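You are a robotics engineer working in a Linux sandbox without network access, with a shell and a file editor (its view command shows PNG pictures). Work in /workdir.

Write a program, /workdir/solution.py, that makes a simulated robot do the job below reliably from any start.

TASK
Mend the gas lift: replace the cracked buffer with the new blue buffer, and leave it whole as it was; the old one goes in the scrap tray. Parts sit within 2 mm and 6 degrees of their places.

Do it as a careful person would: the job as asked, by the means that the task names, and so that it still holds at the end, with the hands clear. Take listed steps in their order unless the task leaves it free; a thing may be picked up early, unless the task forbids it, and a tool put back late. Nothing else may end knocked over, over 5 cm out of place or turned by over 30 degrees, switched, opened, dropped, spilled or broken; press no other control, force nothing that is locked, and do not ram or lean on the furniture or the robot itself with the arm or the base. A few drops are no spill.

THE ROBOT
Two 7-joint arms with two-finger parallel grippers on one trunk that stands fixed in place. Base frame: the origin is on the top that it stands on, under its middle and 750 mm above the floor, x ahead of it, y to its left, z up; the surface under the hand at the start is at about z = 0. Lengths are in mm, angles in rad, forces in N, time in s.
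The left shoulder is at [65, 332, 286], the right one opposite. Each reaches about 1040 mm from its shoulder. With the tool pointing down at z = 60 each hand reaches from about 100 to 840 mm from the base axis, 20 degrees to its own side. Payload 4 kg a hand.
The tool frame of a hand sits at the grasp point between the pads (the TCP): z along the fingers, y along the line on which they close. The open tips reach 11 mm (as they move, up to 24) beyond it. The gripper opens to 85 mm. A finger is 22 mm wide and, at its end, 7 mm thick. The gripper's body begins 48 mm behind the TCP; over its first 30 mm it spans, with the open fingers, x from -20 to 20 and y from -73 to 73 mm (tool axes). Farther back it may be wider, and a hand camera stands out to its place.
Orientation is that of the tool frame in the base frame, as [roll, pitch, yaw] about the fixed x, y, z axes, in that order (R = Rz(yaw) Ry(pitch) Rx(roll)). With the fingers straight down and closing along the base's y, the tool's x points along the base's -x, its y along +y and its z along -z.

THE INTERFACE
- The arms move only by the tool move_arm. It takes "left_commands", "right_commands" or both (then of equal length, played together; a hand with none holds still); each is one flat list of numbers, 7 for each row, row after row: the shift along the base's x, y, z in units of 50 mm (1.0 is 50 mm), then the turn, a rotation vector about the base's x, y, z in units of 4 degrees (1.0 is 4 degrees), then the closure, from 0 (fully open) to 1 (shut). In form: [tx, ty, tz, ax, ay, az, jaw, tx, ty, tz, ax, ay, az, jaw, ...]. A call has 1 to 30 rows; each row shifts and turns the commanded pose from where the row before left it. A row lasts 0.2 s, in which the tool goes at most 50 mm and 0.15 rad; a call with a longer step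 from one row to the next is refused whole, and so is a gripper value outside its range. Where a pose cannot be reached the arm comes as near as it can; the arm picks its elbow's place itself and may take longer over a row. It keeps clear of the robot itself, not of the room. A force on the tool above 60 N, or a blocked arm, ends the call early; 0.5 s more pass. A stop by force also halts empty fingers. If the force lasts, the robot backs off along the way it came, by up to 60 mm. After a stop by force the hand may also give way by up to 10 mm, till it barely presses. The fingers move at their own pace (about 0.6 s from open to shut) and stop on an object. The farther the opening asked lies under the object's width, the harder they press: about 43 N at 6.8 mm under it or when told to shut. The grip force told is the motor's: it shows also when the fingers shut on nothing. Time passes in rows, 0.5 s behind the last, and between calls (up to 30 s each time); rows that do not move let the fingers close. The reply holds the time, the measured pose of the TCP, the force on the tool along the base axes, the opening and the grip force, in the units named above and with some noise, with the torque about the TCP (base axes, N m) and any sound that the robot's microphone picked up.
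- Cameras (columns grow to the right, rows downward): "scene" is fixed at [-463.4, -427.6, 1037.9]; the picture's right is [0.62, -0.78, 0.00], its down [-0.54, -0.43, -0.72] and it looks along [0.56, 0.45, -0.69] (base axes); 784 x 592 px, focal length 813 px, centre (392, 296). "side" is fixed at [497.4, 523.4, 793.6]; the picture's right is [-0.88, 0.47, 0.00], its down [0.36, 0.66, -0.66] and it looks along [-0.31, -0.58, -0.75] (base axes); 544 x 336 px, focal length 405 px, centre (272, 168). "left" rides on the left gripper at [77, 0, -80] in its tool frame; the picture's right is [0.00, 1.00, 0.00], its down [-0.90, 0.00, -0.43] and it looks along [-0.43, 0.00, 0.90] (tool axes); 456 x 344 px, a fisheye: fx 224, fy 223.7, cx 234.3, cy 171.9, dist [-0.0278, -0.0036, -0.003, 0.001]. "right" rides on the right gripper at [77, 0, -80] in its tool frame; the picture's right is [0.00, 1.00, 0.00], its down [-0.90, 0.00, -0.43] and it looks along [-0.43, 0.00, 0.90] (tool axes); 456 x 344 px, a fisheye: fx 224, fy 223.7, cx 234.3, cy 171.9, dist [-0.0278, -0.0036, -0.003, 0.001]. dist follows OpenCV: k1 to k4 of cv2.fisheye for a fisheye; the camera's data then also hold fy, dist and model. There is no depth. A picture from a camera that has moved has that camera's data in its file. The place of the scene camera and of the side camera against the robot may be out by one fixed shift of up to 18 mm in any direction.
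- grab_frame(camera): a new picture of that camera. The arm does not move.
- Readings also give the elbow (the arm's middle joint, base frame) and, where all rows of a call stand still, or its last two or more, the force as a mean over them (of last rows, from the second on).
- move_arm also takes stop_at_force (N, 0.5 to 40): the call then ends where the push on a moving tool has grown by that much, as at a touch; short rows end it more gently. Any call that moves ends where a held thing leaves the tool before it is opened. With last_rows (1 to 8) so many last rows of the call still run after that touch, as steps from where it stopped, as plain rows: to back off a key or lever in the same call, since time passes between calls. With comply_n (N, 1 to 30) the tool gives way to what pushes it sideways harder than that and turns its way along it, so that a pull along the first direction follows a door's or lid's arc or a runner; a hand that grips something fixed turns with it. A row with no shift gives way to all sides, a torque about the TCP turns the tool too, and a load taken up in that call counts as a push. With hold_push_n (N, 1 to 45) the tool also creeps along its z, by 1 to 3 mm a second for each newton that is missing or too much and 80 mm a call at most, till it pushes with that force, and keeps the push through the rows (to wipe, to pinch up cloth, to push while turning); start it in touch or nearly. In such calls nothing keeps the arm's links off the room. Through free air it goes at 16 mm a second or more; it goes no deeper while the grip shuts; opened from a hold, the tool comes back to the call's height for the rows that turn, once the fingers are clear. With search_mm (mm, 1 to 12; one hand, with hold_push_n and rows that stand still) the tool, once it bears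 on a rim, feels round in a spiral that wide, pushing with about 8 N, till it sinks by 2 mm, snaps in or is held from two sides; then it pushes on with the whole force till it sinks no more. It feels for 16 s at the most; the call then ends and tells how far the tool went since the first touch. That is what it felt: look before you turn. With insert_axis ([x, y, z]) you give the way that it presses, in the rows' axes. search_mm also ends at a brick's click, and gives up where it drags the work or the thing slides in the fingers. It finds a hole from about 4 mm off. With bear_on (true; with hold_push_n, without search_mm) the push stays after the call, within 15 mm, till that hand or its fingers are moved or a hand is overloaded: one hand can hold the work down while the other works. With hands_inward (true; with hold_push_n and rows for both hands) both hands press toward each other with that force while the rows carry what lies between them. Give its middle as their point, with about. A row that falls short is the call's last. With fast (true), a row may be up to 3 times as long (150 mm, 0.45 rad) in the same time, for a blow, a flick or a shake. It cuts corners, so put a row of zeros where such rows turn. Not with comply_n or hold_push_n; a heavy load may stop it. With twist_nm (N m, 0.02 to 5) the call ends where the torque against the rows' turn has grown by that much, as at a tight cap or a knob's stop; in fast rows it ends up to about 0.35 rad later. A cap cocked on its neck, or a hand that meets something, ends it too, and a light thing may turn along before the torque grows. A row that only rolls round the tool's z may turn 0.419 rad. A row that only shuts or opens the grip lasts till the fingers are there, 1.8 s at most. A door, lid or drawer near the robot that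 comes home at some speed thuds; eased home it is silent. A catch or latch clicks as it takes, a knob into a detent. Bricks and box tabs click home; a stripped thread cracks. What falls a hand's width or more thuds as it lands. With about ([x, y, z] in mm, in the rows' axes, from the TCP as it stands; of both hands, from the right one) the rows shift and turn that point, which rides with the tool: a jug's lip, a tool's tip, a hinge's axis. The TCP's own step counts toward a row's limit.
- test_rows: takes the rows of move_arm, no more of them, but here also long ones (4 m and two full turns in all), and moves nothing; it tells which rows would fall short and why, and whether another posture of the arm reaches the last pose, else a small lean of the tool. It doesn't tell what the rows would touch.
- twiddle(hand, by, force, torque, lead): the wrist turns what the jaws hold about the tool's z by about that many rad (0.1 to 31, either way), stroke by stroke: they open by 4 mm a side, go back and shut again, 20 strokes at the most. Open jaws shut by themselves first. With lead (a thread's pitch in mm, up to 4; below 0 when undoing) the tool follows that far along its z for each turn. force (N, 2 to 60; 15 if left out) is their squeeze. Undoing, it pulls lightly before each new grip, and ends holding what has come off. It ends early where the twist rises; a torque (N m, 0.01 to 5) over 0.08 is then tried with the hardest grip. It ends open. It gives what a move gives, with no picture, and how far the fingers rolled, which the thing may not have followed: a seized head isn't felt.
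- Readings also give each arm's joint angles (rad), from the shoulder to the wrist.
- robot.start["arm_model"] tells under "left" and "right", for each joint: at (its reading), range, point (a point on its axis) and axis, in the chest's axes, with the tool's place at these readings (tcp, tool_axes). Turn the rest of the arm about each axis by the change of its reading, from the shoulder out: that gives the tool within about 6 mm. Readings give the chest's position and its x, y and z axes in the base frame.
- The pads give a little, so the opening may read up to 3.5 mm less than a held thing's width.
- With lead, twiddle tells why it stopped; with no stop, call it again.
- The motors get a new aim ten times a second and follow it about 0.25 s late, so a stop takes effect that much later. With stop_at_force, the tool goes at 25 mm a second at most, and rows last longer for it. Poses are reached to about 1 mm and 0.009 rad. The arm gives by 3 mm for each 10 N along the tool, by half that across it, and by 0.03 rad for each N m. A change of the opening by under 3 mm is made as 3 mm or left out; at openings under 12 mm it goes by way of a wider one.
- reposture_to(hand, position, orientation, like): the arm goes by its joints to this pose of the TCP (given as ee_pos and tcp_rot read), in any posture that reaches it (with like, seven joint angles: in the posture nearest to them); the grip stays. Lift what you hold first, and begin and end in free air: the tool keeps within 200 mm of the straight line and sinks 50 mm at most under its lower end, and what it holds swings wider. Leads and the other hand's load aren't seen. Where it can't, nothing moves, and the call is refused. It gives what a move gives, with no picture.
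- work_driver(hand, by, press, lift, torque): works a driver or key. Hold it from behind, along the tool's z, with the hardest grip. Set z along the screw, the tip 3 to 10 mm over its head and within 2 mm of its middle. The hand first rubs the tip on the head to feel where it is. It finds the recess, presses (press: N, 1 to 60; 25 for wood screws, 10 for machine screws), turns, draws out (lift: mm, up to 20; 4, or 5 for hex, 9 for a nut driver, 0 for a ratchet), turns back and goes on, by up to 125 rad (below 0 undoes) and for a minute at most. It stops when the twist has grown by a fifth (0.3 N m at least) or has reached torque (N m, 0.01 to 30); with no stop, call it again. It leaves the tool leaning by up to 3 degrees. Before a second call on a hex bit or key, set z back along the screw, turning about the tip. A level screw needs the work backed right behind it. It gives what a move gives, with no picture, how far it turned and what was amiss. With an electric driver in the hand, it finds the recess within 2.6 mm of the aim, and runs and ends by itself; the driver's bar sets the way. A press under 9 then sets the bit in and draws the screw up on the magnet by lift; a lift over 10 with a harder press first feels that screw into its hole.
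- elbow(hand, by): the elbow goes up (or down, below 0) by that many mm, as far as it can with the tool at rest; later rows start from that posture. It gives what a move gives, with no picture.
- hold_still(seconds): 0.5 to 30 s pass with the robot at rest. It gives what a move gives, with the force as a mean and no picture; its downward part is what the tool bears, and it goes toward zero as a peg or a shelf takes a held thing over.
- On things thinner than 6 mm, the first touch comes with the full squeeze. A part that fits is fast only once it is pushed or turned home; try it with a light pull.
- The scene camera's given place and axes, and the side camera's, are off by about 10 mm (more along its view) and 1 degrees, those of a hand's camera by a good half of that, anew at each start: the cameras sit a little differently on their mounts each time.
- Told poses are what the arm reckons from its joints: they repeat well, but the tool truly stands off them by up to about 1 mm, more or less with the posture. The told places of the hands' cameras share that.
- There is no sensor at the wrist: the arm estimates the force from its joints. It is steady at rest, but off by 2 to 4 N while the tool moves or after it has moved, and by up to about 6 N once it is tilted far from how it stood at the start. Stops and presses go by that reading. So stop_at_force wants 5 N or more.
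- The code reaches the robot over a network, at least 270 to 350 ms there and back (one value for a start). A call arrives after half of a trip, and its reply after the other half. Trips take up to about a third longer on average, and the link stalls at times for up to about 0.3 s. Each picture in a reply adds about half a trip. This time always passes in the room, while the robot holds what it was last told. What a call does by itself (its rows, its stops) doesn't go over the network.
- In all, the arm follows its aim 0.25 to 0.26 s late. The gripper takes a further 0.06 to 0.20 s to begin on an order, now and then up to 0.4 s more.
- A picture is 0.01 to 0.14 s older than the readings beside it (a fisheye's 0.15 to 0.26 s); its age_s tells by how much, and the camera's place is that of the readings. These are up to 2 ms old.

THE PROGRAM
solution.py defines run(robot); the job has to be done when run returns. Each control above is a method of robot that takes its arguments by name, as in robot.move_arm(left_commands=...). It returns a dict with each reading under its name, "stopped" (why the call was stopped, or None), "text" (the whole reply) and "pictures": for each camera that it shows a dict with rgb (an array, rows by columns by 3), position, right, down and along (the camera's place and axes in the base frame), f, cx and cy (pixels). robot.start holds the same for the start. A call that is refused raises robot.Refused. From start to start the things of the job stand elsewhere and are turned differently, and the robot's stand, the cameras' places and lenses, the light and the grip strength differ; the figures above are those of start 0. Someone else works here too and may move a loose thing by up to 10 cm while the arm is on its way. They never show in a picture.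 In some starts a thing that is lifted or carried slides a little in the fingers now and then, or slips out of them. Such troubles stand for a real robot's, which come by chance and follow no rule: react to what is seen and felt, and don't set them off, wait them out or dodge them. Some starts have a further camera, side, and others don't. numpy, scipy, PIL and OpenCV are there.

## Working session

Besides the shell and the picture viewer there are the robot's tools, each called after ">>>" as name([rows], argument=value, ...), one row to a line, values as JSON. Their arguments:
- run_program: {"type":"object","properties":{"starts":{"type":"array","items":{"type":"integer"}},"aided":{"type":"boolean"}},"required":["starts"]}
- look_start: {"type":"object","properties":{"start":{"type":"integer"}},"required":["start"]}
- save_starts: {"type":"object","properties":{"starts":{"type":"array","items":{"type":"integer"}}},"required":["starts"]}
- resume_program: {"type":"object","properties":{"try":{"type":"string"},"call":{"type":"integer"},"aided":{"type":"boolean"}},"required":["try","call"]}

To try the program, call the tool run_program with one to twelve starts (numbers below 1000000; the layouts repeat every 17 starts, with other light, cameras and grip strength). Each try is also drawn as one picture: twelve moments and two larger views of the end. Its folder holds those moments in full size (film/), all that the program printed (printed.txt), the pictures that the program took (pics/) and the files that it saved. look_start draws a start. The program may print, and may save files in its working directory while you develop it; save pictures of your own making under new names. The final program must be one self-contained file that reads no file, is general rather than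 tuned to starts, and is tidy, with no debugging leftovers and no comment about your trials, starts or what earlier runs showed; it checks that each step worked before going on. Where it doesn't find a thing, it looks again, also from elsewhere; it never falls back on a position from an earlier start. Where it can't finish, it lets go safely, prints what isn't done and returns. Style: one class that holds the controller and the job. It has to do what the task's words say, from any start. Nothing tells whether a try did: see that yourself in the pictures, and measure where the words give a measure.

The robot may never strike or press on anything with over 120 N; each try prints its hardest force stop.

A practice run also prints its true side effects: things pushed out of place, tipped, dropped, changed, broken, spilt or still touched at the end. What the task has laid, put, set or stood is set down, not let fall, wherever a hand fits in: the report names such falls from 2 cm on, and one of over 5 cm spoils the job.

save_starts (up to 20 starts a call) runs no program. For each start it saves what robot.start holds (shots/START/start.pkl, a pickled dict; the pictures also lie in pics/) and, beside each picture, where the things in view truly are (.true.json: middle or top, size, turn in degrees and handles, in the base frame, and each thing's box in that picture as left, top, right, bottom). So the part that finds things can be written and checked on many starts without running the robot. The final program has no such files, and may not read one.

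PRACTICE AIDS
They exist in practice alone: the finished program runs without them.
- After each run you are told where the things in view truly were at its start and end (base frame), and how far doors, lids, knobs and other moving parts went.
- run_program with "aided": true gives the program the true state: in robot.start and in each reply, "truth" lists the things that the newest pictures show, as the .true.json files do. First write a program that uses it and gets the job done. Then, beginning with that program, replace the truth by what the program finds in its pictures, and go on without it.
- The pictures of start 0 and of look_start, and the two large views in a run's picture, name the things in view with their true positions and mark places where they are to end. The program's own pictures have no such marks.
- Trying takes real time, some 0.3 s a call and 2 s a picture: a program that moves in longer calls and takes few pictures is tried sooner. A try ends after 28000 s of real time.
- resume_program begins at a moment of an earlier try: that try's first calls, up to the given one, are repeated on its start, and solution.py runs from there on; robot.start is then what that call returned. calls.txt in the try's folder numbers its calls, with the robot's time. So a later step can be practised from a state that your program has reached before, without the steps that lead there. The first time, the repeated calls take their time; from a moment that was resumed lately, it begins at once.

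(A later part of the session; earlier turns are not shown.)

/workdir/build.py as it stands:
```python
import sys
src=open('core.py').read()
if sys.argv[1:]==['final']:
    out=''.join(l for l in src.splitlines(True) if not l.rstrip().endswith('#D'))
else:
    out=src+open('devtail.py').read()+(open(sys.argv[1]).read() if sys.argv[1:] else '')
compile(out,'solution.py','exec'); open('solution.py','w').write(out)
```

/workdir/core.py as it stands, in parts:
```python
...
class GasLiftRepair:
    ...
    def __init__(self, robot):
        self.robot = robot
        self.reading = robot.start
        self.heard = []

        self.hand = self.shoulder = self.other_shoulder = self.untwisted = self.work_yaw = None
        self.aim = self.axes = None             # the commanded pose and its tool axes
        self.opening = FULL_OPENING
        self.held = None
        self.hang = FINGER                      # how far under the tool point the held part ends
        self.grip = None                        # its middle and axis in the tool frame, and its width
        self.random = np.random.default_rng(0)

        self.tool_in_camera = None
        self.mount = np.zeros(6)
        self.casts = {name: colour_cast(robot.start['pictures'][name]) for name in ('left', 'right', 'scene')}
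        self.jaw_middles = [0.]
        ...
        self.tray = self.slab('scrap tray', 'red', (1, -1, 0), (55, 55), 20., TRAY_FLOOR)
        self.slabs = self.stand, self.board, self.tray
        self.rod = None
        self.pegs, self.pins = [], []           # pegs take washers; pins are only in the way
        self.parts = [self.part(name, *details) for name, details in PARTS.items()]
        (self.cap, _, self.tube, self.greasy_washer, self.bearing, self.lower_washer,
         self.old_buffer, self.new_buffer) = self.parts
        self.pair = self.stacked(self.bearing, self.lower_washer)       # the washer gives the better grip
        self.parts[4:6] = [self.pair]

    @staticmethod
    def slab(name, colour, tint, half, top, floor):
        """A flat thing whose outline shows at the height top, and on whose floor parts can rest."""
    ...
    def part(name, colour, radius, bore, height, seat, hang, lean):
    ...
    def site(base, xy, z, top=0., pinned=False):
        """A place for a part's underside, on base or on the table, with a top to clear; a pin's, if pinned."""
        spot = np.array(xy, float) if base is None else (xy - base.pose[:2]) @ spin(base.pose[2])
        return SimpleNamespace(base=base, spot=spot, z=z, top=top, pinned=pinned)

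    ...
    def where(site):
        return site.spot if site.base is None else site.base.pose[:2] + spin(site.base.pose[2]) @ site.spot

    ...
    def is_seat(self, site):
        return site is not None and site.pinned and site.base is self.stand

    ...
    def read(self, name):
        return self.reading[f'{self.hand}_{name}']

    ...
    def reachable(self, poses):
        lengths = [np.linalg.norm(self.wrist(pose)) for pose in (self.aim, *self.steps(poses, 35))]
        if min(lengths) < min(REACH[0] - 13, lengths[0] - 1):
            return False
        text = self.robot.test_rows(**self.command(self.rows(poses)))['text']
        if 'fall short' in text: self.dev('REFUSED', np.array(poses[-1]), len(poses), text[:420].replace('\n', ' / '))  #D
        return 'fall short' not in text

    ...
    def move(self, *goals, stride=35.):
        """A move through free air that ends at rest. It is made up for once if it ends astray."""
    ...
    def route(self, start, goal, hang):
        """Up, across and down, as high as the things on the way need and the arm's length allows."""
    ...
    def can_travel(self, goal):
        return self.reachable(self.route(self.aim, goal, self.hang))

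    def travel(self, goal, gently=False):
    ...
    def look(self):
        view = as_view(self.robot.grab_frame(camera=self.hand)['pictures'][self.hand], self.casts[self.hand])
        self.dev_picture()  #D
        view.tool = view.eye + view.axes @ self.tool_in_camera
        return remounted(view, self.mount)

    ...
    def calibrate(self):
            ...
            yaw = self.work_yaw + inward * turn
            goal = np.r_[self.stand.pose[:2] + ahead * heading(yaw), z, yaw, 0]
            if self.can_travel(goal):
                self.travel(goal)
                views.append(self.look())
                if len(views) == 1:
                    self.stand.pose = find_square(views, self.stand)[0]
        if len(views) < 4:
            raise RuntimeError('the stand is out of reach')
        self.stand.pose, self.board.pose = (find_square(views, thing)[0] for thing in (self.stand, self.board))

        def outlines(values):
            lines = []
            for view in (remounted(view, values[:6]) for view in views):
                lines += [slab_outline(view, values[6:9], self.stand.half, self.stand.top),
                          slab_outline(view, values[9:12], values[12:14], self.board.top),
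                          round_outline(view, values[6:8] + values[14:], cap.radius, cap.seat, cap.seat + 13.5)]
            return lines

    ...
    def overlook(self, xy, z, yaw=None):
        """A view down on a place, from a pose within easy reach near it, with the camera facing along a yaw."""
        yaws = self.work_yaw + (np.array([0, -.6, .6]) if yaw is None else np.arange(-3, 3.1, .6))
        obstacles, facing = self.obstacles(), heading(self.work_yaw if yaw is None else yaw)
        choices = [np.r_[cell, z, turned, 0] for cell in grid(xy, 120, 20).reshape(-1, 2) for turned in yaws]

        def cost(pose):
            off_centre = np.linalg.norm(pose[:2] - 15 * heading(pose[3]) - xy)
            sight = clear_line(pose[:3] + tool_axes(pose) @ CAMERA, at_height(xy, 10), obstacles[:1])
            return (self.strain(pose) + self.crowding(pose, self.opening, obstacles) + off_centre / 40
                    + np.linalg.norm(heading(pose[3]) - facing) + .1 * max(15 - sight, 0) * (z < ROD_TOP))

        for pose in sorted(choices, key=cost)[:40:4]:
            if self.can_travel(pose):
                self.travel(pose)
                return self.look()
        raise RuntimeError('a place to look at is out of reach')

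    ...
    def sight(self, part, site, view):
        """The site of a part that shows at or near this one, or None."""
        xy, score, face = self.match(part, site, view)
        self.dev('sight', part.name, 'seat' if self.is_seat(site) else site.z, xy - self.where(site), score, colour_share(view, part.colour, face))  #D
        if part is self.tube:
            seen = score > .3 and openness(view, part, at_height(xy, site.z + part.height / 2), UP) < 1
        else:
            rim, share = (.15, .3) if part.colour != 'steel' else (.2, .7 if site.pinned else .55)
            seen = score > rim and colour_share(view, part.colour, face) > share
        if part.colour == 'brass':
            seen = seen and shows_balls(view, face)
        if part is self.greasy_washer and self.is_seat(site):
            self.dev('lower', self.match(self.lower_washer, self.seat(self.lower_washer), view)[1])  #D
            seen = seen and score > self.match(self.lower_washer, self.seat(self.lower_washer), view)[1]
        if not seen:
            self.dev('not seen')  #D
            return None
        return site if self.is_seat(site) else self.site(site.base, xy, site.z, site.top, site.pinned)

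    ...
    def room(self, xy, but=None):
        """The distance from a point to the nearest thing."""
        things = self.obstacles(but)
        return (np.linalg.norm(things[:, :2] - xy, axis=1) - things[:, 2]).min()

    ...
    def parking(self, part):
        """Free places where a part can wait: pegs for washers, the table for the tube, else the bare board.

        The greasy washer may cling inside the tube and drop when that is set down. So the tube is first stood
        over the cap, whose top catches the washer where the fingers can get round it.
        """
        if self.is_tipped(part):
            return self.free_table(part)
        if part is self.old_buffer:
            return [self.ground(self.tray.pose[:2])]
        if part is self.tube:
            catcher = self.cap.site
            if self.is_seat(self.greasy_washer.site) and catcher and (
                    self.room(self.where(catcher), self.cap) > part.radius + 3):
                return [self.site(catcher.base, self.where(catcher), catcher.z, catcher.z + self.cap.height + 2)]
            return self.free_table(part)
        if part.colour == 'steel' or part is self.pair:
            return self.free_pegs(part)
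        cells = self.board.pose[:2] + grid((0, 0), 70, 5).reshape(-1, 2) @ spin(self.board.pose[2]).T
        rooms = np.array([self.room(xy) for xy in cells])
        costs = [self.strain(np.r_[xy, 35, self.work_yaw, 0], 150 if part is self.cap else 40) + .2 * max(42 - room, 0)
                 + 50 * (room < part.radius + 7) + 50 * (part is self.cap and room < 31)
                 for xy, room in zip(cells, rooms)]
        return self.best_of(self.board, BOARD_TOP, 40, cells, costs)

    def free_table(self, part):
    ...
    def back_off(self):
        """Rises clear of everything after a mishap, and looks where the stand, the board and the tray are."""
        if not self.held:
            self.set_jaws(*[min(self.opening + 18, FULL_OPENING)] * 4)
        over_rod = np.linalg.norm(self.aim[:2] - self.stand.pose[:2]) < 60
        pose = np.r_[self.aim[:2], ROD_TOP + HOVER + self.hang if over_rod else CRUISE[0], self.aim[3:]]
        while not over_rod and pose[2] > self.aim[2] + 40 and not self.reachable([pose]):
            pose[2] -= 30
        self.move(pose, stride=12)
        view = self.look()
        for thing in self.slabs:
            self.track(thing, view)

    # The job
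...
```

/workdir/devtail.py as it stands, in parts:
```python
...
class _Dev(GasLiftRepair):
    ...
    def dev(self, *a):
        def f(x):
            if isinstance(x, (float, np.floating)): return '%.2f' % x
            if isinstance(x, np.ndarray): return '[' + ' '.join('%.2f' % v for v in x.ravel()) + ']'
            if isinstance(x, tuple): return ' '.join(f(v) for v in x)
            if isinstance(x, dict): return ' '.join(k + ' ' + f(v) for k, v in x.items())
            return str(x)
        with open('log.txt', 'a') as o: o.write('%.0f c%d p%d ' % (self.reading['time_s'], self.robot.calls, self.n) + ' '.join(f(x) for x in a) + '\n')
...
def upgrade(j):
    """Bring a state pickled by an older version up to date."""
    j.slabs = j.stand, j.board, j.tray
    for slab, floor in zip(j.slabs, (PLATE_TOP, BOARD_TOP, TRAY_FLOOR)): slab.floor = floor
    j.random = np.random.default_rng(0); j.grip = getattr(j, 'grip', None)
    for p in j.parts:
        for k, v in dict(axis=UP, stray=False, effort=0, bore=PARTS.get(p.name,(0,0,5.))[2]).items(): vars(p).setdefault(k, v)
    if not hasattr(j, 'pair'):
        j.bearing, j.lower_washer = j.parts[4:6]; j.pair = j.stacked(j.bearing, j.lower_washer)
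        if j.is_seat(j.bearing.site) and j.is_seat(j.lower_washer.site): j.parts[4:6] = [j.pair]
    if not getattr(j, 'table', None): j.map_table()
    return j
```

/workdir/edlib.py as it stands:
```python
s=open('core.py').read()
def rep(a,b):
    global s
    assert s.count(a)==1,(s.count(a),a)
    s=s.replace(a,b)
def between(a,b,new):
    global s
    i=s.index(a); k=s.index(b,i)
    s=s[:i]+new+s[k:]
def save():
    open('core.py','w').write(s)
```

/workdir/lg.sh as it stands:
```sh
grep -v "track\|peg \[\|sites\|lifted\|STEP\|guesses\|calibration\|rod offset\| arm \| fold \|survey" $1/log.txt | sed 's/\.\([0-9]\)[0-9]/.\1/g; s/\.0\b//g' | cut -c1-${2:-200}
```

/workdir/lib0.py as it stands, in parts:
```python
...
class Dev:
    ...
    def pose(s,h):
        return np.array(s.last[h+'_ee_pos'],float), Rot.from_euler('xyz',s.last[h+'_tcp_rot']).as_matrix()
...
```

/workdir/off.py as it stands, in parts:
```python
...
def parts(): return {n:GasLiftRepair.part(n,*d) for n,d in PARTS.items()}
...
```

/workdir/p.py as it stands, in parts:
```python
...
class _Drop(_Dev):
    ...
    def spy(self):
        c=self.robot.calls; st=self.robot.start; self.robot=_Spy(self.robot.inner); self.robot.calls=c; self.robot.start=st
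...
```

View /workdir/v/a.png

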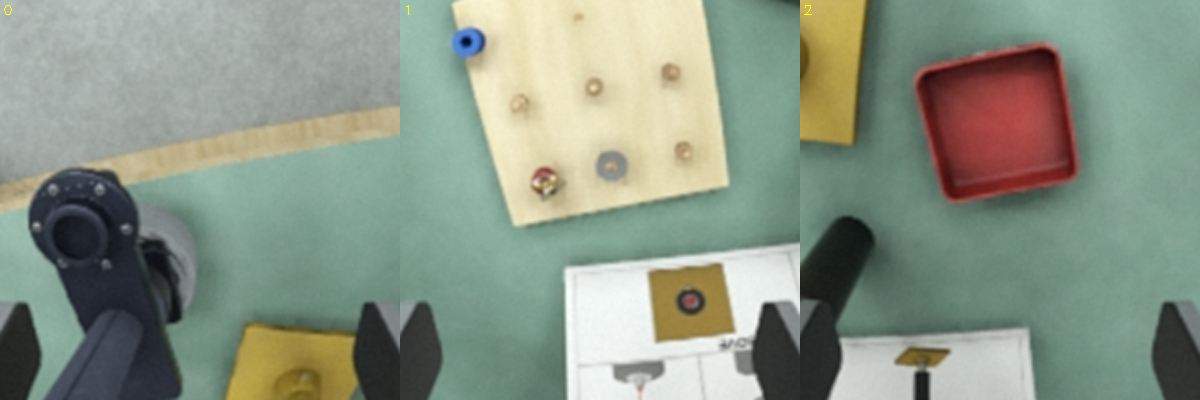

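```bash
cd /workdir
python3 - <<'E'
from edlib import *
rep("""        self.aim = self.axes = None             # the commanded pose and its tool axes
""","""        self.aim = self.axes = None             # the commanded pose and its tool axes
        self.home = None                        # a pose over the stand
""")
rep("""        self.parts[4:6] = [self.pair]

""","""        self.parts[4:6] = [self.pair]
        self.washer_clings = False              # the greasy washer alone has come off inside the tube

""")
rep("""            raise RuntimeError('the stand is out of reach')
""","""            raise RuntimeError('the stand is out of reach')
        self.home = self.aim.copy()
""")
rep("""            if self.can_travel(pose):
                self.travel(pose)
                return self.look()
""","""            if self.reachable(self.route(self.aim, pose, self.hang) + self.route(pose, self.home, self.hang)):
                self.travel(pose)
                return self.look()
""")
rep("""        self.move(pose, stride=12)
        view = self.look()
""","""        self.move(pose, stride=12)
        if not self.held and self.can_travel(self.home):
            self.travel(self.home)
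        view = self.look()
""")
between("""        if part is self.tube:
            catcher = self.cap.site""","""        if part.colour == 'steel' or part is self.pair:""","""        if part is self.tube:
            catcher = self.cap.site
            if self.washer_clings and catcher and self.room(self.where(catcher), self.cap) > part.radius + 3:
                return [self.site(catcher.base, self.where(catcher), catcher.z, catcher.z + self.cap.height + 2)]
            return self.free_table(part)
""")
save()
E
grep -n "def carry" -A9 core.py
```

```text
1274:    def carry(self, part, targets):
1275-        """Brings a part, which may be in the hand already, to the handiest of the targets."""
1276-        target, start, end = self.plan(part, targets)
1277-        if not self.held:
1278-            self.heard = []
1279-            self.pick(part, start)
1280-        if self.held:
1281-            self.put(part, target, end)
1282-
1283-    def cap_is_fast(self):
```

```bash
cd /workdir
python3 - <<'E'
from edlib import *
rep("""        self.washer_clings = False              # the greasy washer alone has come off inside the tube
""","")
rep("""            if self.washer_clings and catcher and self.room(self.where(catcher), self.cap) > part.radius + 3:
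""","""            if self.is_seat(self.greasy_washer.site) and catcher and (
                    self.room(self.where(catcher), self.cap) > part.radius + 3):
""")
save()
s=open('devtail.py').read()
s=s.replace("    if not getattr(j, 'table', None)","    if not hasattr(j, 'home'): j.home = np.r_[j.stand.pose[:2], 265, j.work_yaw, 0]\n    if not getattr(j, 'table', None)")
open('devtail.py','w').write(s)
E
diff core_v7.py core.py | head -90
cat > p18.py <<'E'
class _P(_Drop):
    victim=None; count=0
    def wants_drop(self,part):
        if self.victim and part.name.startswith(self.victim[0]):
            self.count+=1
            return self.count==self.victim[1]
        return False
def run(robot):
    j=_P(robot); j.spy()
    key=int(abs(robot.start['pictures']['scene']['position'][0])*100+abs(robot.start['pictures']['scene']['position'][1])*10)
    j.random=np.random.default_rng(key)
    choices=[('cap',1),('cap',2),('top washer',1),('top washer',2),('tube',1),('tube',2),('tube',3),('upper washer',1),('bearing',1),('bearing',2),('cracked',1),('new',1)]
    j.victim=choices[j.random.integers(len(choices))]
    j.dev('VICTIM',j.victim)
    j.run(); j.dev('END')
E
cat pdrop.py p18.py > p.py; python3 build.py p.py
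```

```text
146c146
<     smooth = cv2.GaussianBlur(view.rgb / 255, (0, 0), .7)
---
>     smooth = cv2.GaussianBlur(np.minimum(view.rgb / 255, 1), (0, 0), .7)
372a373
>         self.home = None                        # a pose over the stand
850a852
>         self.home = self.aim.copy()
912c914
<             if self.can_travel(pose):
---
>             if self.reachable(self.route(self.aim, pose, self.hang) + self.route(pose, self.home, self.hang)):
970,974c972,983
<         enough = .3 if part.colour != 'steel' else .7 if site.pinned else .55
<         if score < .15 or colour_share(view, part.colour, face) < enough:
<             return None
<         if part.colour == 'brass' and not shows_balls(view, face):
<             self.dev('no balls')  #D
---
>         if part is self.tube:
>             seen = score > .3 and openness(view, part, at_height(xy, site.z + part.height / 2), UP) < 1
>         else:
>             rim, share = (.15, .3) if part.colour != 'steel' else (.2, .7 if site.pinned else .55)
>             seen = score > rim and colour_share(view, part.colour, face) > share
>         if part.colour == 'brass':
>             seen = seen and shows_balls(view, face)
>         if part is self.greasy_washer and self.is_seat(site):
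>             self.dev('lower', self.match(self.lower_washer, self.seat(self.lower_washer), view)[1])  #D
>             seen = seen and score > self.match(self.lower_washer, self.seat(self.lower_washer), view)[1]
>         if not seen:
>             self.dev('not seen')  #D
986c995,996
<             if clear > 4 and self.headroom(xy) > 0 and (part.colour != self.tray.colour or beyond(self.tray, xy) > 15):
---
>             stands_out = part.colour != self.tray.colour or beyond(self.tray, xy) > 15
>             if clear > 4 and stands_out and self.headroom(xy) > 15:
1052a1063
>         """Looks for a lost part. If it is nowhere to be seen, whatever may be hiding it is seen to next."""
1065a1077,1078
>         if part is self.greasy_washer and self.is_seat(self.pair.site):
>             self.pair.site, self.pair.leads = None, [self.pair.site]
1302a1316,1317
>         if not self.held and self.can_travel(self.home):
>             self.travel(self.home)
1322c1337
<         for part in (self.tube, *self.parts):
---
>         for part in (self.tube, *sorted(self.parts, key=lambda part: part.effort)):
```

>>> run_program(starts=[1,2,3,4,6,7,9,10,11,13,14,16], aided=true)

```text
start 1: the program ran to its end; ended at 1317 s after 785 calls; force stops 0; side effects: none; picture: runs/056_start1/film.png
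truly, at the start (base frame, mm): gas lift stand middle [327.0, -82.0, 105.0], turned -76.0 degrees; blue buffer middle [294.0, -322.0, 18.0], turned -61.0 degrees; outer tube middle [327.0, -82.0, 130.0], turned -76.0 degrees; thrust washer middle [327.0, -82.0, 197.0], turned -76.0 degrees; retaining cap middle [327.0, -82.0, 206.0], turned -76.0 degrees; scrap top [229.0, 87.0, 4.0], turned -78.0 degrees
truly, at the end (base frame, mm): gas lift stand middle [327.0, -82.0, 105.0], turned -76.0 degrees; blue buffer middle [283.0, -334.0, 18.0], turned -81.0 degrees; thrust washer middle [326.0, -82.0, 181.0], turned -76.0 degrees; ball bearing middle [327.0, -82.0, 185.0], turned -76.0 degrees; outer tube middle [364.0, 73.0, 66.0], turned -122.0 degrees; thrust washer middle [271.0, -229.0, 19.0], turned 136.0 degrees; retaining cap middle [293.0, -241.0, 16.0], turned -128.0 degrees; cracked buffer middle [326.0, -82.0, 171.0], turned -76.0 degrees; scrap top [229.0, 87.0, 4.0], turned -78.0 degrees; gas lift leaflet middle [583.0, -39.0, 133.0], turned -79.0 degrees; scrap tray middle [229.0, 87.0, 15.0], turned -78.0 degrees; peg board middle [272.0, -290.0, 13.0], turned -93.0 degrees
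Trying again because the top washer slipped out of the fingers.
Trying again because the tube was not gripped.
Trying again because the tube was not gripped.
Trying again because the upper washer is not where it was.
Trying again because the upper washer is not where it was.
Trying again because the upper washer is not where it was.
Trying again because the upper washer is not where it was.
Trying again because the upper washer is not where it was.
Trying again because the upper washer was not found.
Trying again because the upper washer is not where it was.
Trying again because the upper washer is not where it was.
Trying again because the upper washer was not found.
Stopped because all tries with the upper washer have failed. Not done: put the cracked buffer in the scrap tray, fit the new buffer, fit the upper washer, fit the tube, fit the top washer, fit the cap.

start 2: the program ran to its end; ended at 680 s after 343 calls; force stops 0; side effects: none; picture: runs/056_start2/film.png
truly, at the start (base frame, mm): gas lift stand middle [225.0, 288.0, 105.0], turned -137.0 degrees; blue buffer middle [69.0, 78.0, 18.0], turned -121.0 degrees; outer tube middle [225.0, 288.0, 130.0], turned -137.0 degrees; thrust washer middle [225.0, 288.0, 197.0], turned -137.0 degrees; retaining cap middle [225.0, 288.0, 206.0], turned -137.0 degrees; scrap top [378.0, 390.0, 4.0], turned -108.0 degrees; gas lift leaflet middle [443.0, 19.0, 133.0], turned -144.0 degrees; scrap tray middle [378.0, 390.0, 15.0], turned -108.0 degrees
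truly, at the end (base frame, mm): gas lift stand middle [225.0, 288.0, 105.0], turned -137.0 degrees; blue buffer middle [225.0, 289.0, 171.0], turned -110.0 degrees; outer tube middle [226.0, 289.0, 130.0], turned -47.0 degrees; thrust washer middle [225.0, 289.0, 197.0], turned -136.0 degrees; retaining cap middle [225.0, 288.0, 206.0], turned -139.0 degrees; cracked buffer middle [381.0, 394.0, 13.0], turned -139.0 degrees; scrap top [378.0, 390.0, 4.0], turned -108.0 degrees; scrap tray middle [378.0, 390.0, 15.0], turned -108.0 degrees; peg board middle [145.0, 81.0, 13.0], turned -135.0 degrees; gas lift leaflet middle [455.0, 8.0, 133.0], turned -141.0 degrees
Trying again because the tube slipped out of the fingers.
The gas lift is mended.

start 3: the program ran to its end; ended at 663 s after 354 calls; force stops 0; side effects: none; picture: runs/056_start3/film.png
truly, at the start (base frame, mm): gas lift stand middle [244.0, -93.0, 105.0], turned -74.0 degrees; blue buffer middle [225.0, -359.0, 18.0], turned 62.0 degrees; outer tube middle [244.0, -93.0, 130.0], turned -74.0 degrees; thrust washer middle [244.0, -93.0, 197.0], turned -74.0 degrees; retaining cap middle [244.0, -93.0, 206.0], turned -74.0 degrees; scrap top [256.0, 92.0, 4.0], turned -94.0 degrees; scrap tray middle [256.0, 92.0, 15.0], turned -94.0 degrees
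truly, at the end (base frame, mm): gas lift stand middle [244.0, -93.0, 105.0], turned -74.0 degrees; blue buffer middle [244.0, -93.0, 171.0], turned 49.0 degrees; outer tube middle [243.0, -93.0, 130.0], turned -75.0 degrees; thrust washer middle [243.0, -93.0, 197.0], turned -75.0 degrees; retaining cap middle [244.0, -93.0, 206.0], turned -74.0 degrees; cracked buffer middle [251.0, 93.0, 13.0], turned -140.0 degrees; scrap top [257.0, 92.0, 4.0], turned -94.0 degrees; scrap tray middle [257.0, 92.0, 15.0], turned -94.0 degrees; peg board middle [295.0, -290.0, 13.0], turned -90.0 degrees; gas lift leaflet middle [588.0, -176.0, 133.0], turned -97.0 degrees
Trying again because the cracked buffer slipped out of the fingers.
Trying again because the peg board is not where it was.
Trying again because the peg board is not where it was.
Trying again because the peg board is not where it was.
The gas lift is mended.

start 4: the program ran to its end; ended at 1544 s after 994 calls; force stops 1, the hardest at 60 N; side effects: gl leaflet is still touched; picture: runs/056_start4/film.png
truly, at the start (base frame, mm): gas lift stand middle [389.0, -167.0, 105.0], turned -33.0 degrees; blue buffer middle [472.0, -416.0, 18.0], turned -71.0 degrees; outer tube middle [389.0, -167.0, 130.0], turned -33.0 degrees; thrust washer middle [389.0, -167.0, 197.0], turned -33.0 degrees; retaining cap middle [389.0, -167.0, 206.0], turned -33.0 degrees; scrap top [203.0, -123.0, 4.0], turned -38.0 degrees; gas lift leaflet middle [525.0, 16.0, 133.0], turned -43.0 degrees; peg board middle [484.0, -350.0, 13.0], turned -45.0 degrees
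truly, at the end (base frame, mm): gas lift stand middle [389.0, -167.0, 105.0], turned -33.0 degrees; blue buffer middle [390.0, -167.0, 171.0], turned -94.0 degrees; outer tube middle [390.0, -168.0, 130.0], turned -126.0 degrees; thrust washer middle [390.0, -168.0, 197.0], turned -31.0 degrees; retaining cap middle [654.0, -557.0, 11.0], turned 120.0 degrees; cracked buffer middle [202.0, -120.0, 13.0], turned -143.0 degrees; scrap top [201.0, -123.0, 4.0], turned -37.0 degrees; gas lift leaflet middle [545.0, 28.0, 133.0], turned -37.0 degrees; scrap tray middle [201.0, -123.0, 15.0], turned -37.0 degrees
Trying again because the tube slipped out of the fingers.
Trying again because a place to look at is out of reach.
Trying again because the upper washer slipped out of the fingers.
Trying again because the cracked buffer slipped out of the fingers.
Trying again because the cap is not where it was.
Trying again because the arm stopped: stopped in row 16 (right hand): the force on the tool passed its limit at 60 N (the readings are from after the stop); the commanded pose is now the measured one.
Trying again because the cap was not found.
Trying again because the cap was not found.
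Trying again because the cap was not found.
Trying again because the cap was not found.
Trying again because the cap was not found.
Trying again because the cap was not found.
Trying again because the cap was not found.
Trying again because the arm did not get to where it was sent.
Trying again because the arm stopped: stopped in row 4 (right hand): the arm was blocked (hand on something outside); the commanded pose is now the measured one.
The hand may not be clear: the arm did not get to where it was sent.
Stopped because all tries with the cap have failed. Not done: fit the cap.

start 6: the program ran to its end; ended at 644 s after 327 calls; force stops 0; side effects: none; picture: runs/056_start6/film.png
truly, at the start (base frame, mm): gas lift stand middle [320.0, 109.0, 105.0], turned -78.0 degrees; blue buffer middle [258.0, -165.0, 18.0], turned 129.0 degrees; outer tube middle [320.0, 109.0, 130.0], turned -78.0 degrees; thrust washer middle [320.0, 109.0, 197.0], turned -78.0 degrees; retaining cap middle [320.0, 109.0, 206.0], turned -78.0 degrees; scrap top [227.0, 292.0, 4.0], turned -75.0 degrees; gas lift leaflet middle [575.0, 65.0, 133.0], turned -86.0 degrees; scrap tray middle [227.0, 292.0, 15.0], turned -75.0 degrees; peg board middle [315.0, -89.0, 13.0], turned -92.0 degrees
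truly, at the end (base frame, mm): gas lift stand middle [320.0, 109.0, 105.0], turned -78.0 degrees; blue buffer middle [321.0, 109.0, 171.0], turned 122.0 degrees; outer tube middle [319.0, 109.0, 130.0], turned -79.0 degrees; thrust washer middle [320.0, 109.0, 197.0], turned -78.0 degrees; retaining cap middle [320.0, 109.0, 206.0], turned -79.0 degrees; cracked buffer middle [227.0, 292.0, 13.0], turned -85.0 degrees; scrap top [227.0, 293.0, 4.0], turned -75.0 degrees; gas lift leaflet middle [575.0, 65.0, 133.0], turned -86.0 degrees; peg board middle [315.0, -89.0, 13.0], turned -92.0 degrees; scrap tray middle [227.0, 293.0, 15.0], turned -75.0 degrees
Trying again because the new buffer slipped out of the fingers.
The gas lift is mended.

start 7: the program ran to its end; ended at 608 s after 314 calls; force stops 0; side effects: none; picture: runs/056_start7/film.png
truly, at the start (base frame, mm): gas lift stand middle [294.0, -257.0, 105.0], turned -61.0 degrees; blue buffer middle [441.0, -388.0, 18.0], turned -149.0 degrees; outer tube middle [294.0, -257.0, 130.0], turned -61.0 degrees; thrust washer middle [294.0, -257.0, 197.0], turned -61.0 degrees; retaining cap middle [294.0, -257.0, 206.0], turned -61.0 degrees; scrap top [208.0, -98.0, 4.0], turned -66.0 degrees; gas lift leaflet middle [552.0, -42.0, 133.0], turned -54.0 degrees; scrap tray middle [208.0, -98.0, 15.0], turned -66.0 degrees
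truly, at the end (base frame, mm): gas lift stand middle [294.0, -257.0, 105.0], turned -61.0 degrees; blue buffer middle [294.0, -257.0, 171.0], turned -161.0 degrees; outer tube middle [294.0, -257.0, 130.0], turned -61.0 degrees; thrust washer middle [294.0, -257.0, 197.0], turned -58.0 degrees; retaining cap middle [294.0, -257.0, 206.0], turned -61.0 degrees; cracked buffer middle [215.0, -101.0, 13.0], turned -13.0 degrees; scrap top [208.0, -98.0, 4.0], turned -66.0 degrees; scrap tray middle [208.0, -98.0, 15.0], turned -66.0 degrees; peg board middle [476.0, -364.0, 13.0], turned -45.0 degrees; gas lift leaflet middle [552.0, -42.0, 133.0], turned -54.0 degrees
Trying again because the upper washer slipped out of the fingers.
The gas lift is mended.

start 9: the program ran to its end; ended at 641 s after 322 calls; force stops 0; side effects: none; picture: runs/056_start9/film.png
truly, at the start (base frame, mm): gas lift stand middle [290.0, -85.0, 105.0], turned -109.0 degrees; blue buffer middle [275.0, -348.0, 18.0], turned 137.0 degrees; outer tube middle [290.0, -85.0, 130.0], turned -109.0 degrees; thrust washer middle [290.0, -85.0, 197.0], turned -109.0 degrees; retaining cap middle [290.0, -85.0, 206.0], turned -109.0 degrees; scrap top [271.0, 88.0, 4.0], turned -90.0 degrees; gas lift leaflet middle [582.0, -21.0, 133.0], turned -88.0 degrees; scrap tray middle [271.0, 88.0, 15.0], turned -90.0 degrees
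truly, at the end (base frame, mm): gas lift stand middle [290.0, -85.0, 105.0], turned -109.0 degrees; blue buffer middle [290.0, -86.0, 171.0], turned 137.0 degrees; outer tube middle [290.0, -86.0, 130.0], turned -172.0 degrees; thrust washer middle [290.0, -85.0, 197.0], turned -107.0 degrees; retaining cap middle [290.0, -85.0, 206.0], turned -108.0 degrees; cracked buffer middle [266.0, 85.0, 13.0], turned -108.0 degrees; scrap top [271.0, 88.0, 4.0], turned -90.0 degrees; scrap tray middle [271.0, 88.0, 15.0], turned -90.0 degrees; peg board middle [309.0, -292.0, 13.0], turned -91.0 degrees; gas lift leaflet middle [582.0, -21.0, 133.0], turned -88.0 degrees
Trying again because the tube slipped out of the fingers.
The gas lift is mended.

start 10: the program ran to its end; ended at 676 s after 340 calls; force stops 0; side effects: none; picture: runs/056_start10/film.png
truly, at the start (base frame, mm): gas lift stand middle [227.0, -86.0, 105.0], turned -67.0 degrees; blue buffer middle [249.0, -347.0, 18.0], turned 36.0 degrees; outer tube middle [227.0, -86.0, 130.0], turned -67.0 degrees; thrust washer middle [227.0, -86.0, 197.0], turned -67.0 degrees; retaining cap middle [227.0, -86.0, 206.0], turned -67.0 degrees; scrap top [246.0, 90.0, 4.0], turned -79.0 degrees; gas lift leaflet middle [568.0, -21.0, 133.0], turned -102.0 degrees; scrap tray middle [246.0, 90.0, 15.0], turned -79.0 degrees
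truly, at the end (base frame, mm): gas lift stand middle [227.0, -86.0, 105.0], turned -67.0 degrees; blue buffer middle [227.0, -85.0, 171.0], turned 36.0 degrees; outer tube middle [226.0, -86.0, 130.0], turned -69.0 degrees; thrust washer middle [227.0, -86.0, 197.0], turned -68.0 degrees; retaining cap middle [227.0, -86.0, 206.0], turned -68.0 degrees; cracked buffer middle [243.0, 88.0, 13.0], turned -67.0 degrees; scrap top [246.0, 90.0, 4.0], turned -79.0 degrees; scrap tray middle [246.0, 90.0, 15.0], turned -79.0 degrees; peg board middle [295.0, -290.0, 13.0], turned -90.0 degrees; gas lift leaflet middle [568.0, -21.0, 133.0], turned -102.0 degrees
Trying again because the tube slipped out of the fingers.
The gas lift is mended.

start 11: the program ran to its end; ended at 631 s after 325 calls; force stops 0; side effects: none; picture: runs/056_start11/film.png
truly, at the start (base frame, mm): gas lift stand middle [344.0, -87.0, 105.0], turned -81.0 degrees; blue buffer middle [290.0, -326.0, 18.0], turned -167.0 degrees; outer tube middle [344.0, -87.0, 130.0], turned -81.0 degrees; thrust washer middle [344.0, -87.0, 197.0], turned -81.0 degrees; retaining cap middle [344.0, -87.0, 206.0], turned -81.0 degrees; scrap top [237.0, 92.0, 4.0], turned -92.0 degrees; gas lift leaflet middle [592.0, 26.0, 133.0], turned -91.0 degrees; peg board middle [295.0, -290.0, 13.0], turned -90.0 degrees
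truly, at the end (base frame, mm): gas lift stand middle [344.0, -87.0, 105.0], turned -81.0 degrees; blue buffer middle [344.0, -87.0, 171.0], turned 108.0 degrees; outer tube middle [344.0, -87.0, 130.0], turned -71.0 degrees; thrust washer middle [344.0, -87.0, 197.0], turned -78.0 degrees; retaining cap middle [344.0, -87.0, 206.0], turned -80.0 degrees; cracked buffer middle [234.0, 88.0, 13.0], turned -57.0 degrees; scrap top [237.0, 92.0, 4.0], turned -92.0 degrees; gas lift leaflet middle [592.0, 26.0, 133.0], turned -91.0 degrees; scrap tray middle [237.0, 92.0, 15.0], turned -92.0 degrees; peg board middle [296.0, -292.0, 13.0], turned -90.0 degrees
Trying again because the cracked buffer slipped out of the fingers.
The gas lift is mended.

start 13: the program ran to its end; ended at 762 s after 392 calls; force stops 0; side effects: none; picture: runs/056_start13/film.png
truly, at the start (base frame, mm): gas lift stand middle [303.0, 297.0, 105.0], turned -121.0 degrees; blue buffer middle [114.0, 84.0, 18.0], turned -51.0 degrees; outer tube middle [303.0, 297.0, 130.0], turned -121.0 degrees; thrust washer middle [303.0, 297.0, 197.0], turned -121.0 degrees; retaining cap middle [303.0, 297.0, 206.0], turned -121.0 degrees; scrap top [457.0, 367.0, 4.0], turned -133.0 degrees; gas lift leaflet middle [575.0, 85.0, 133.0], turned -126.0 degrees
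truly, at the end (base frame, mm): gas lift stand middle [303.0, 297.0, 105.0], turned -121.0 degrees; blue buffer middle [303.0, 297.0, 171.0], turned -52.0 degrees; outer tube middle [303.0, 297.0, 130.0], turned -117.0 degrees; thrust washer middle [303.0, 297.0, 197.0], turned -116.0 degrees; retaining cap middle [303.0, 297.0, 206.0], turned -120.0 degrees; cracked buffer middle [462.0, 372.0, 13.0], turned -120.0 degrees; scrap top [457.0, 367.0, 4.0], turned -133.0 degrees; scrap tray middle [457.0, 367.0, 15.0], turned -133.0 degrees; peg board middle [190.0, 101.0, 13.0], turned -123.0 degrees; gas lift leaflet middle [575.0, 85.0, 133.0], turned -126.0 degrees
Trying again because the upper washer slipped out of the fingers.
Trying again because the upper washer slipped out of the fingers.
Trying again because the upper washer slipped out of the fingers.
Trying again because the upper washer slipped out of the fingers.
The gas lift is mended.

start 14: the program ran to its end; ended at 773 s after 402 calls; force stops 0; side effects: none; picture: runs/056_start14/film.png
truly, at the start (base frame, mm): gas lift stand middle [269.0, -96.0, 105.0], turned -81.0 degrees; blue buffer middle [319.0, -329.0, 18.0], turned 93.0 degrees; outer tube middle [269.0, -96.0, 130.0], turned -81.0 degrees; thrust washer middle [269.0, -96.0, 197.0], turned -81.0 degrees; retaining cap middle [269.0, -96.0, 206.0], turned -81.0 degrees; scrap top [254.0, 78.0, 4.0], turned -98.0 degrees; gas lift leaflet middle [596.0, -46.0, 133.0], turned -87.0 degrees; scrap tray middle [254.0, 78.0, 15.0], turned -98.0 degrees; peg board middle [295.0, -290.0, 13.0], turned -90.0 degrees
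truly, at the end (base frame, mm): gas lift stand middle [269.0, -96.0, 105.0], turned -81.0 degrees; blue buffer middle [269.0, -95.0, 171.0], turned 93.0 degrees; outer tube middle [268.0, -95.0, 130.0], turned -125.0 degrees; thrust washer middle [269.0, -96.0, 197.0], turned -75.0 degrees; retaining cap middle [269.0, -96.0, 206.0], turned -102.0 degrees; cracked buffer middle [245.0, 75.0, 13.0], turned -81.0 degrees; scrap top [254.0, 78.0, 4.0], turned -98.0 degrees; scrap tray middle [254.0, 78.0, 15.0], turned -98.0 degrees; peg board middle [295.0, -290.0, 13.0], turned -90.0 degrees; gas lift leaflet middle [596.0, -46.0, 133.0], turned -87.0 degrees
Trying again because the tube slipped out of the fingers.
Trying again because the upper washer slipped out of the fingers.
Trying again because the cap is not where it was.
The gas lift is mended.

start 16: the program ran to its end; ended at 882 s after 557 calls; force stops 0; side effects: none; picture: runs/056_start16/film.png
truly, at the start (base frame, mm): gas lift stand middle [289.0, -266.0, 105.0], turned -45.0 degrees; blue buffer middle [487.0, -374.0, 18.0], turned 91.0 degrees; outer tube middle [289.0, -266.0, 130.0], turned -45.0 degrees; thrust washer middle [289.0, -266.0, 197.0], turned -45.0 degrees; retaining cap middle [289.0, -266.0, 206.0], turned -45.0 degrees; scrap top [176.0, -171.0, 4.0], turned -43.0 degrees; gas lift leaflet middle [604.0, -70.0, 133.0], turned -56.0 degrees; peg board middle [457.0, -365.0, 13.0], turned -41.0 degrees
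truly, at the end (base frame, mm): gas lift stand middle [289.0, -266.0, 105.0], turned -45.0 degrees; blue buffer middle [288.0, -266.0, 171.0], turned 54.0 degrees; outer tube middle [289.0, -267.0, 130.0], turned -45.0 degrees; thrust washer middle [289.0, -266.0, 197.0], turned -44.0 degrees; retaining cap middle [311.0, -304.0, 24.0], turned -32.0 degrees; cracked buffer middle [174.0, -175.0, 13.0], turned -30.0 degrees; scrap top [176.0, -171.0, 4.0], turned -43.0 degrees; scrap tray middle [176.0, -171.0, 15.0], turned -43.0 degrees; peg board middle [457.0, -365.0, 13.0], turned -41.0 degrees
Trying again because the cap slipped out of the fingers.
Trying again because the cap was not found.
Trying again because the cap was not found.
Trying again because the cap was not found.
Trying again because the cap was not found.
Trying again because the arm stopped: out of reach.
Trying again because the arm stopped: out of reach.
Trying again because the arm stopped: out of reach.
Trying again because the arm stopped: out of reach.
Trying again because the arm stopped: out of reach.
Trying again because the arm stopped: out of reach.
Trying again because the arm stopped: out of reach.
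The hand may not be clear: the arm stopped: out of reach.
Stopped because all tries with the cap have failed. Not done: fit the cap.
```

```bash
cd /workdir
sh lg.sh runs/056_start1 165 | grep -v "not seen\|lower 0" | sed -n '1p;8,62p'
```

```text
0 c0 p0 VICTIM top washer 1
80 c49 p10 touch [0.3]
84 c52 p11 sight cap 9 [0.5 0] 0.5 1
84 c53 p11 plan top washer 0 [326.3 -82 216.5 -0 0] [330.7 -287.6 38.5 -0 0]
90 c56 p12 sight top washer seat [0.2 0.7] 0.6 1
98 c59 p12 grip top washer 25.2 26.8 [-0.8, 0.9, 2.3] [0.4 0.4 0.2] [0, np.float64(-0.155958292940212)]
106 c62 p12 TEXT heard: thud
108 c63 p12 DROP top washer [330.7 -287.6 73.5 -0 0]
108 c63 p12 MISHAP the top washer slipped out of the fingers 19.3 [330.7 -287.6 73.5 -0 0]
126 c75 p15 sight top washer 18 [2.6 2.2] 0.1 0
126 c75 p15 EXAM top washer [330.8 -288.3] -> None TRUE [([296, -269, 10], 180)]
132 c79 p16 sight top washer seat [1.5 1.1] 0 0
132 c79 p16 EXAM top washer [326.1 -82] -> None TRUE [([296, -269, 10], 180)]
156 c99 p21 sight top washer 9 [1.2 1.4] 0.5 1
156 c99 p21 EXAM top washer [294.4 -270.7] -> [295.6 -269.3 10] [0 0 1] TRUE [([296, -269, 10], 180)]
156 c100 p21 plan top washer 2.5 [290.8 -273.6 33.9 0.7 0.1] [260 -226.5 42.9 -0 0.1]
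164 c104 p22 sight top washer 9 [-0.3 -0.1] 0.3 1
171 c107 p22 grip top washer 25.2 17 [-1.4, 2.2, 5.5] [-0 -0.3 0.3] [0, np.float64(-0.155958292940212)]
182 c112 p23 in hand top washer -1.5 -0.2 0.3 25.2
188 c114 p23 touch [-3.4 3.5]
190 c115 p23 touch [-3.4 3.5]
190 c115 p23 down 0 3.5 -3.4 [-0.8, 0.5, 1.8]
194 c118 p24 sight top washer 18 [1.3 -0.2] 0.4 1
194 c119 p24 plan tube 0 [325 -80.3 192 -0 0] [304.5 -260.1 136 -0 0]
200 c122 p25 sight tube seat [0 0] 0.6 1
216 c126 p25 grip tube 48.4 21.9 [-0.9, 1.4, 0.5] [-0 0.1 0.1] [0, np.float64(-0.2238394877824986)]
226 c131 p26 in hand tube 1.3 0 0.4 48.4
231 c133 p26 touch [13.8]
232 c134 p26 touch [13.6]
237 c137 p27 sight tube 9 [-1.3 6.7] 0.1 0
240 c141 p28 sight tube 9 [-12.9 -15] 0.1 0.2
249 c149 p30 shape tube [0.2 0.4 0.4] [329.3 -333 40] [0.5 -0.8 0.1]
266 c157 p32 openness 0.2 0.7
266 c157 p32 EXAM tube [303.1 -261.4] -> [329.3 -333 40] [0.5 -0.8 0.1] TRUE [([334, -339, 34], 90)]
266 c161 p32 plan tube 14.6 [328.4 -331.7 50.9 2.1 0.1] [167.2 -101.7 41.9 0.6 0.1]
286 c168 p33 grip tube 49.1 35.2 [-0.9, 1.2, 1.4] [0.1 -0.3 -0.4] [0, np.float64(-0.1119197438912493)]
307 c176 p34 touch [-0.8]
317 c182 p35 sight tube 0 [-9.5 5.8] 0.1 0.7
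327 c190 p37 shape tube [0.1 0.4 0.4] [160.3 -104.6 44.1] [0.7 0.6 0.3]
349 c200 p39 openness 0.5 0.2
349 c200 p39 EXAM tube [165.8 -102.7] -> [160.3 -104.6 44.1] [-0.7 -0.6 -0.3] TRUE [([161, -109, 24], 90)]
349 c201 p39 plan tube 12.1 [160.3 -104.6 55.1 0.7 0] [165.8 -102.7 55.1 1 0]
364 c208 p40 grip tube 41.9 6.4 [1.2, 0.6, 4] [-0.2 -1 2.5] [0, np.float64(-0.1119197438912493)]
364 c208 p40 MISHAP the tube was not gripped 41.9 [160.7 -104.4 55.1 0.7 0]
383 c220 p43 sight tube 0 [-8 9.6] 0.1 0.8
393 c228 p45 shape tube [0.1 0.4 0.4] [159.9 -107.3 40.1] [-0.7 -0.6 0.2]
410 c237 p47 openness 0.2 0.5
410 c237 p47 EXAM tube [160.3 -104.6] -> [159.9 -107.3 40.1] [-0.7 -0.6 0.2] TRUE [([158, -107, 24], 90)]
410 c238 p47 plan tube 6.1 [159.9 -107.3 51.1 0.7 0] [96.3 -124.9 66.2 -0.2 1.3]
432 c246 p48 grip tube 46.1 17.1 [-2.3, 1.1, 2.1] [0.6 -0.7 1.4] [0, np.float64(-0.1119197438912493)]
432 c246 p48 MISHAP the tube was not gripped 46.1 [159.9 -108.3 51.1 0.7 0]
450 c258 p51 sight tube 0 [3.2 7.3] 0.1 0.6
460 c266 p53 shape tube [0.2 0.5 0.5] [161.1 -107 25] [0.7 0.6 0]
483 c276 p55 openness 0.6 0.2
483 c276 p55 EXAM tube [159.9 -107.3] -> [161.1 -107 25] [-0.7 -0.6 -0] TRUE [([160, -108, 24], 90)]
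483 c277 p55 plan tube 6.8 [159.9 -108 35.8 0.7 -0.1] [369.2 87.5 65.1 1.2 1.4]
```

```bash
cd /workdir && grep -h "shape tube" -A3 runs/056_*/log.txt | grep "shape\|EXAM" | sed 's/.*shape tube//; s/.*TRUE/   TRUE/' | paste - - | cut -c1-130; grep "upper washer" runs/056_start1/log.txt | grep -v "STEP\|guesses\|seat" | sed 's/\.\([0-9][0-9]\)/.\1/g' | cut -c1-175 | sed -n '1,22p'
```

```text
 [0.22 0.40 0.48] [329.39 -333.07 40.04] [0.58 -0.81 0.10]	   TRUE [([334.0, -339.0, 34.0], 90)]
 [0.17 0.46 0.49] [160.32 -104.64 44.17] [0.70 0.64 0.32]	   TRUE [([161.0, -109.0, 24.0], 90)]
 [0.16 0.45 0.49] [159.91 -107.32 40.13] [-0.73 -0.64 0.25]	   TRUE [([158.0, -107.0, 24.0], 90)]
 [0.22 0.52 0.53] [161.14 -107.01 25.00] [0.75 0.66 0.00]	   TRUE [([160.0, -108.0, 24.0], 90)]
 [0.52 0.25 0.30] [318.92 -34.52 63.50] [-0.00 0.00 1.00]	   TRUE [([318.0, -34.0, 66.0], 0)]
 [0.60 0.29 0.25] [250.31 -156.52 77.50] [-0.00 -0.00 1.00]	   TRUE [([249.0, -159.0, 80.0], 0)]
 [0.05 0.09 0.14] [504.56 358.27 39.84] [-0.93 0.29 0.25]	   TRUE [([271.0, 26.0, 24.0], 90)]
 [0.19 0.21 0.21] [62.74 5.09 63.50] [0.00 -0.00 1.00]	   TRUE [([271.0, 26.0, 24.0], 90)]
 [0.25 0.64 0.58] [269.95 26.50 25.00] [0.80 0.59 0.00]	   TRUE [([271.0, 26.0, 24.0], 90)]
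 [0.07 0.20 0.24] [652.30 -385.84 48.76] [-0.82 0.39 0.41]	   TRUE [([710.0, -414.0, 24.0], 90)]
 [0.23 0.52 0.55] [708.09 -412.87 35.82] [-0.82 0.54 0.18]	 [0.09 0.17 0.19] [652.14 -415.89 25.00] [-0.82 -0.57 0.00]
   TRUE [([710.0, -414.0, 24.0], 90)]	 [0.22 0.56 0.65] [707.59 -413.12 31.92] [-0.84 0.54 0.11]
 [0.23 0.70 0.66] [309.19 -448.09 25.00] [0.46 0.89 0.00]	   TRUE [([309.0, -449.0, 24.0], 90)]
 [0.06 0.08 0.11] [211.70 -232.65 48.76] [0.29 0.86 0.41]	   TRUE [([289.0, -86.0, 149.0], 2)]
540 c303 p59 sight upper washer 23.00 [6.25 7.20] 0.02 0.00
540 c303 p59 EXAM upper washer [303.90 -262.27] -> None TRUE [([271.0, -229.0, 19.0], 180)]
546 c307 p60 EXAM upper washer [326.08 -82.31] -> None TRUE [([326.0, -82.0, 181.0], 0), ([271.0, -229.0, 19.0], 180)]
585 c341 p68 sight upper washer 0.00 [-8.40 -6.50] 0.06 1.00
585 c341 p68 EXAM upper washer [10.02 109.06] -> None TRUE [([271.0, -229.0, 19.0], 180)]
602 c353 p71 sight upper washer 0.00 [1.55 3.45] 0.32 0.61
602 c353 p71 EXAM upper washer [398.42 92.27] -> [399.97 95.72 1.00] [0.00 0.00 1.00] TRUE [([400.0, 95.0, 1.0], 1), ([271.0, -229.0, 19.0], 180)]
602 c354 p71 plan upper washer 9.90 [397.81 93.77 25.78 3.87 -0.30] [337.36 -233.89 43.78 -0.00 -0.30]
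619 c359 p72 sight upper washer 0.00 [-0.85 -1.80] 0.38 0.19
619 c359 p72 MISHAP the upper washer is not where it was 37.60 [396.70 95.20 41.78 3.87 -0.30]
644 c372 p75 sight upper washer 0.00 [-0.30 0.45] 0.16 0.42
644 c372 p75 EXAM upper washer [399.97 95.72] -> None TRUE [([400.0, 95.0, 1.0], 0), ([271.0, -229.0, 19.0], 180)]
672 c392 p80 sight upper washer 0.00 [0.45 4.00] 0.36 0.63
672 c392 p80 EXAM upper washer [398.93 91.69] -> [399.38 95.69 1.00] [0.00 0.00 1.00] TRUE [([400.0, 95.0, 1.0], 0), ([271.0, -229.0, 19.0], 180)]
672 c393 p80 plan upper washer 9.74 [397.21 93.75 25.78 3.87 -0.30] [336.99 -233.45 43.78 -0.00 -0.30]
689 c398 p81 sight upper washer 0.00 [-0.30 -1.60] 0.37 0.12
689 c398 p81 MISHAP the upper washer is not where it was 36.40 [397.21 93.75 40.10 3.87 -0.30]
714 c411 p84 sight upper washer 0.00 [-0.10 0.45] 0.13 0.36
714 c411 p84 EXAM upper washer [399.38 95.69] -> None TRUE [([400.0, 95.0, 1.0], 0), ([271.0, -229.0, 19.0], 180)]
746 c435 p90 sight upper washer 0.00 [2.70 4.00] 0.29 0.55
746 c435 p90 EXAM upper washer [396.93 91.70] -> [399.63 95.70 1.00] [0.00 0.00 1.00] TRUE [([400.0, 95.0, 1.0], 0), ([271.0, -229.0, 19.0], 180)]
746 c436 p90 plan upper washer 9.69 [397.47 93.76 25.78 3.87 -0.30] [337.34 -232.86 43.78 -0.00 -0.30]
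```

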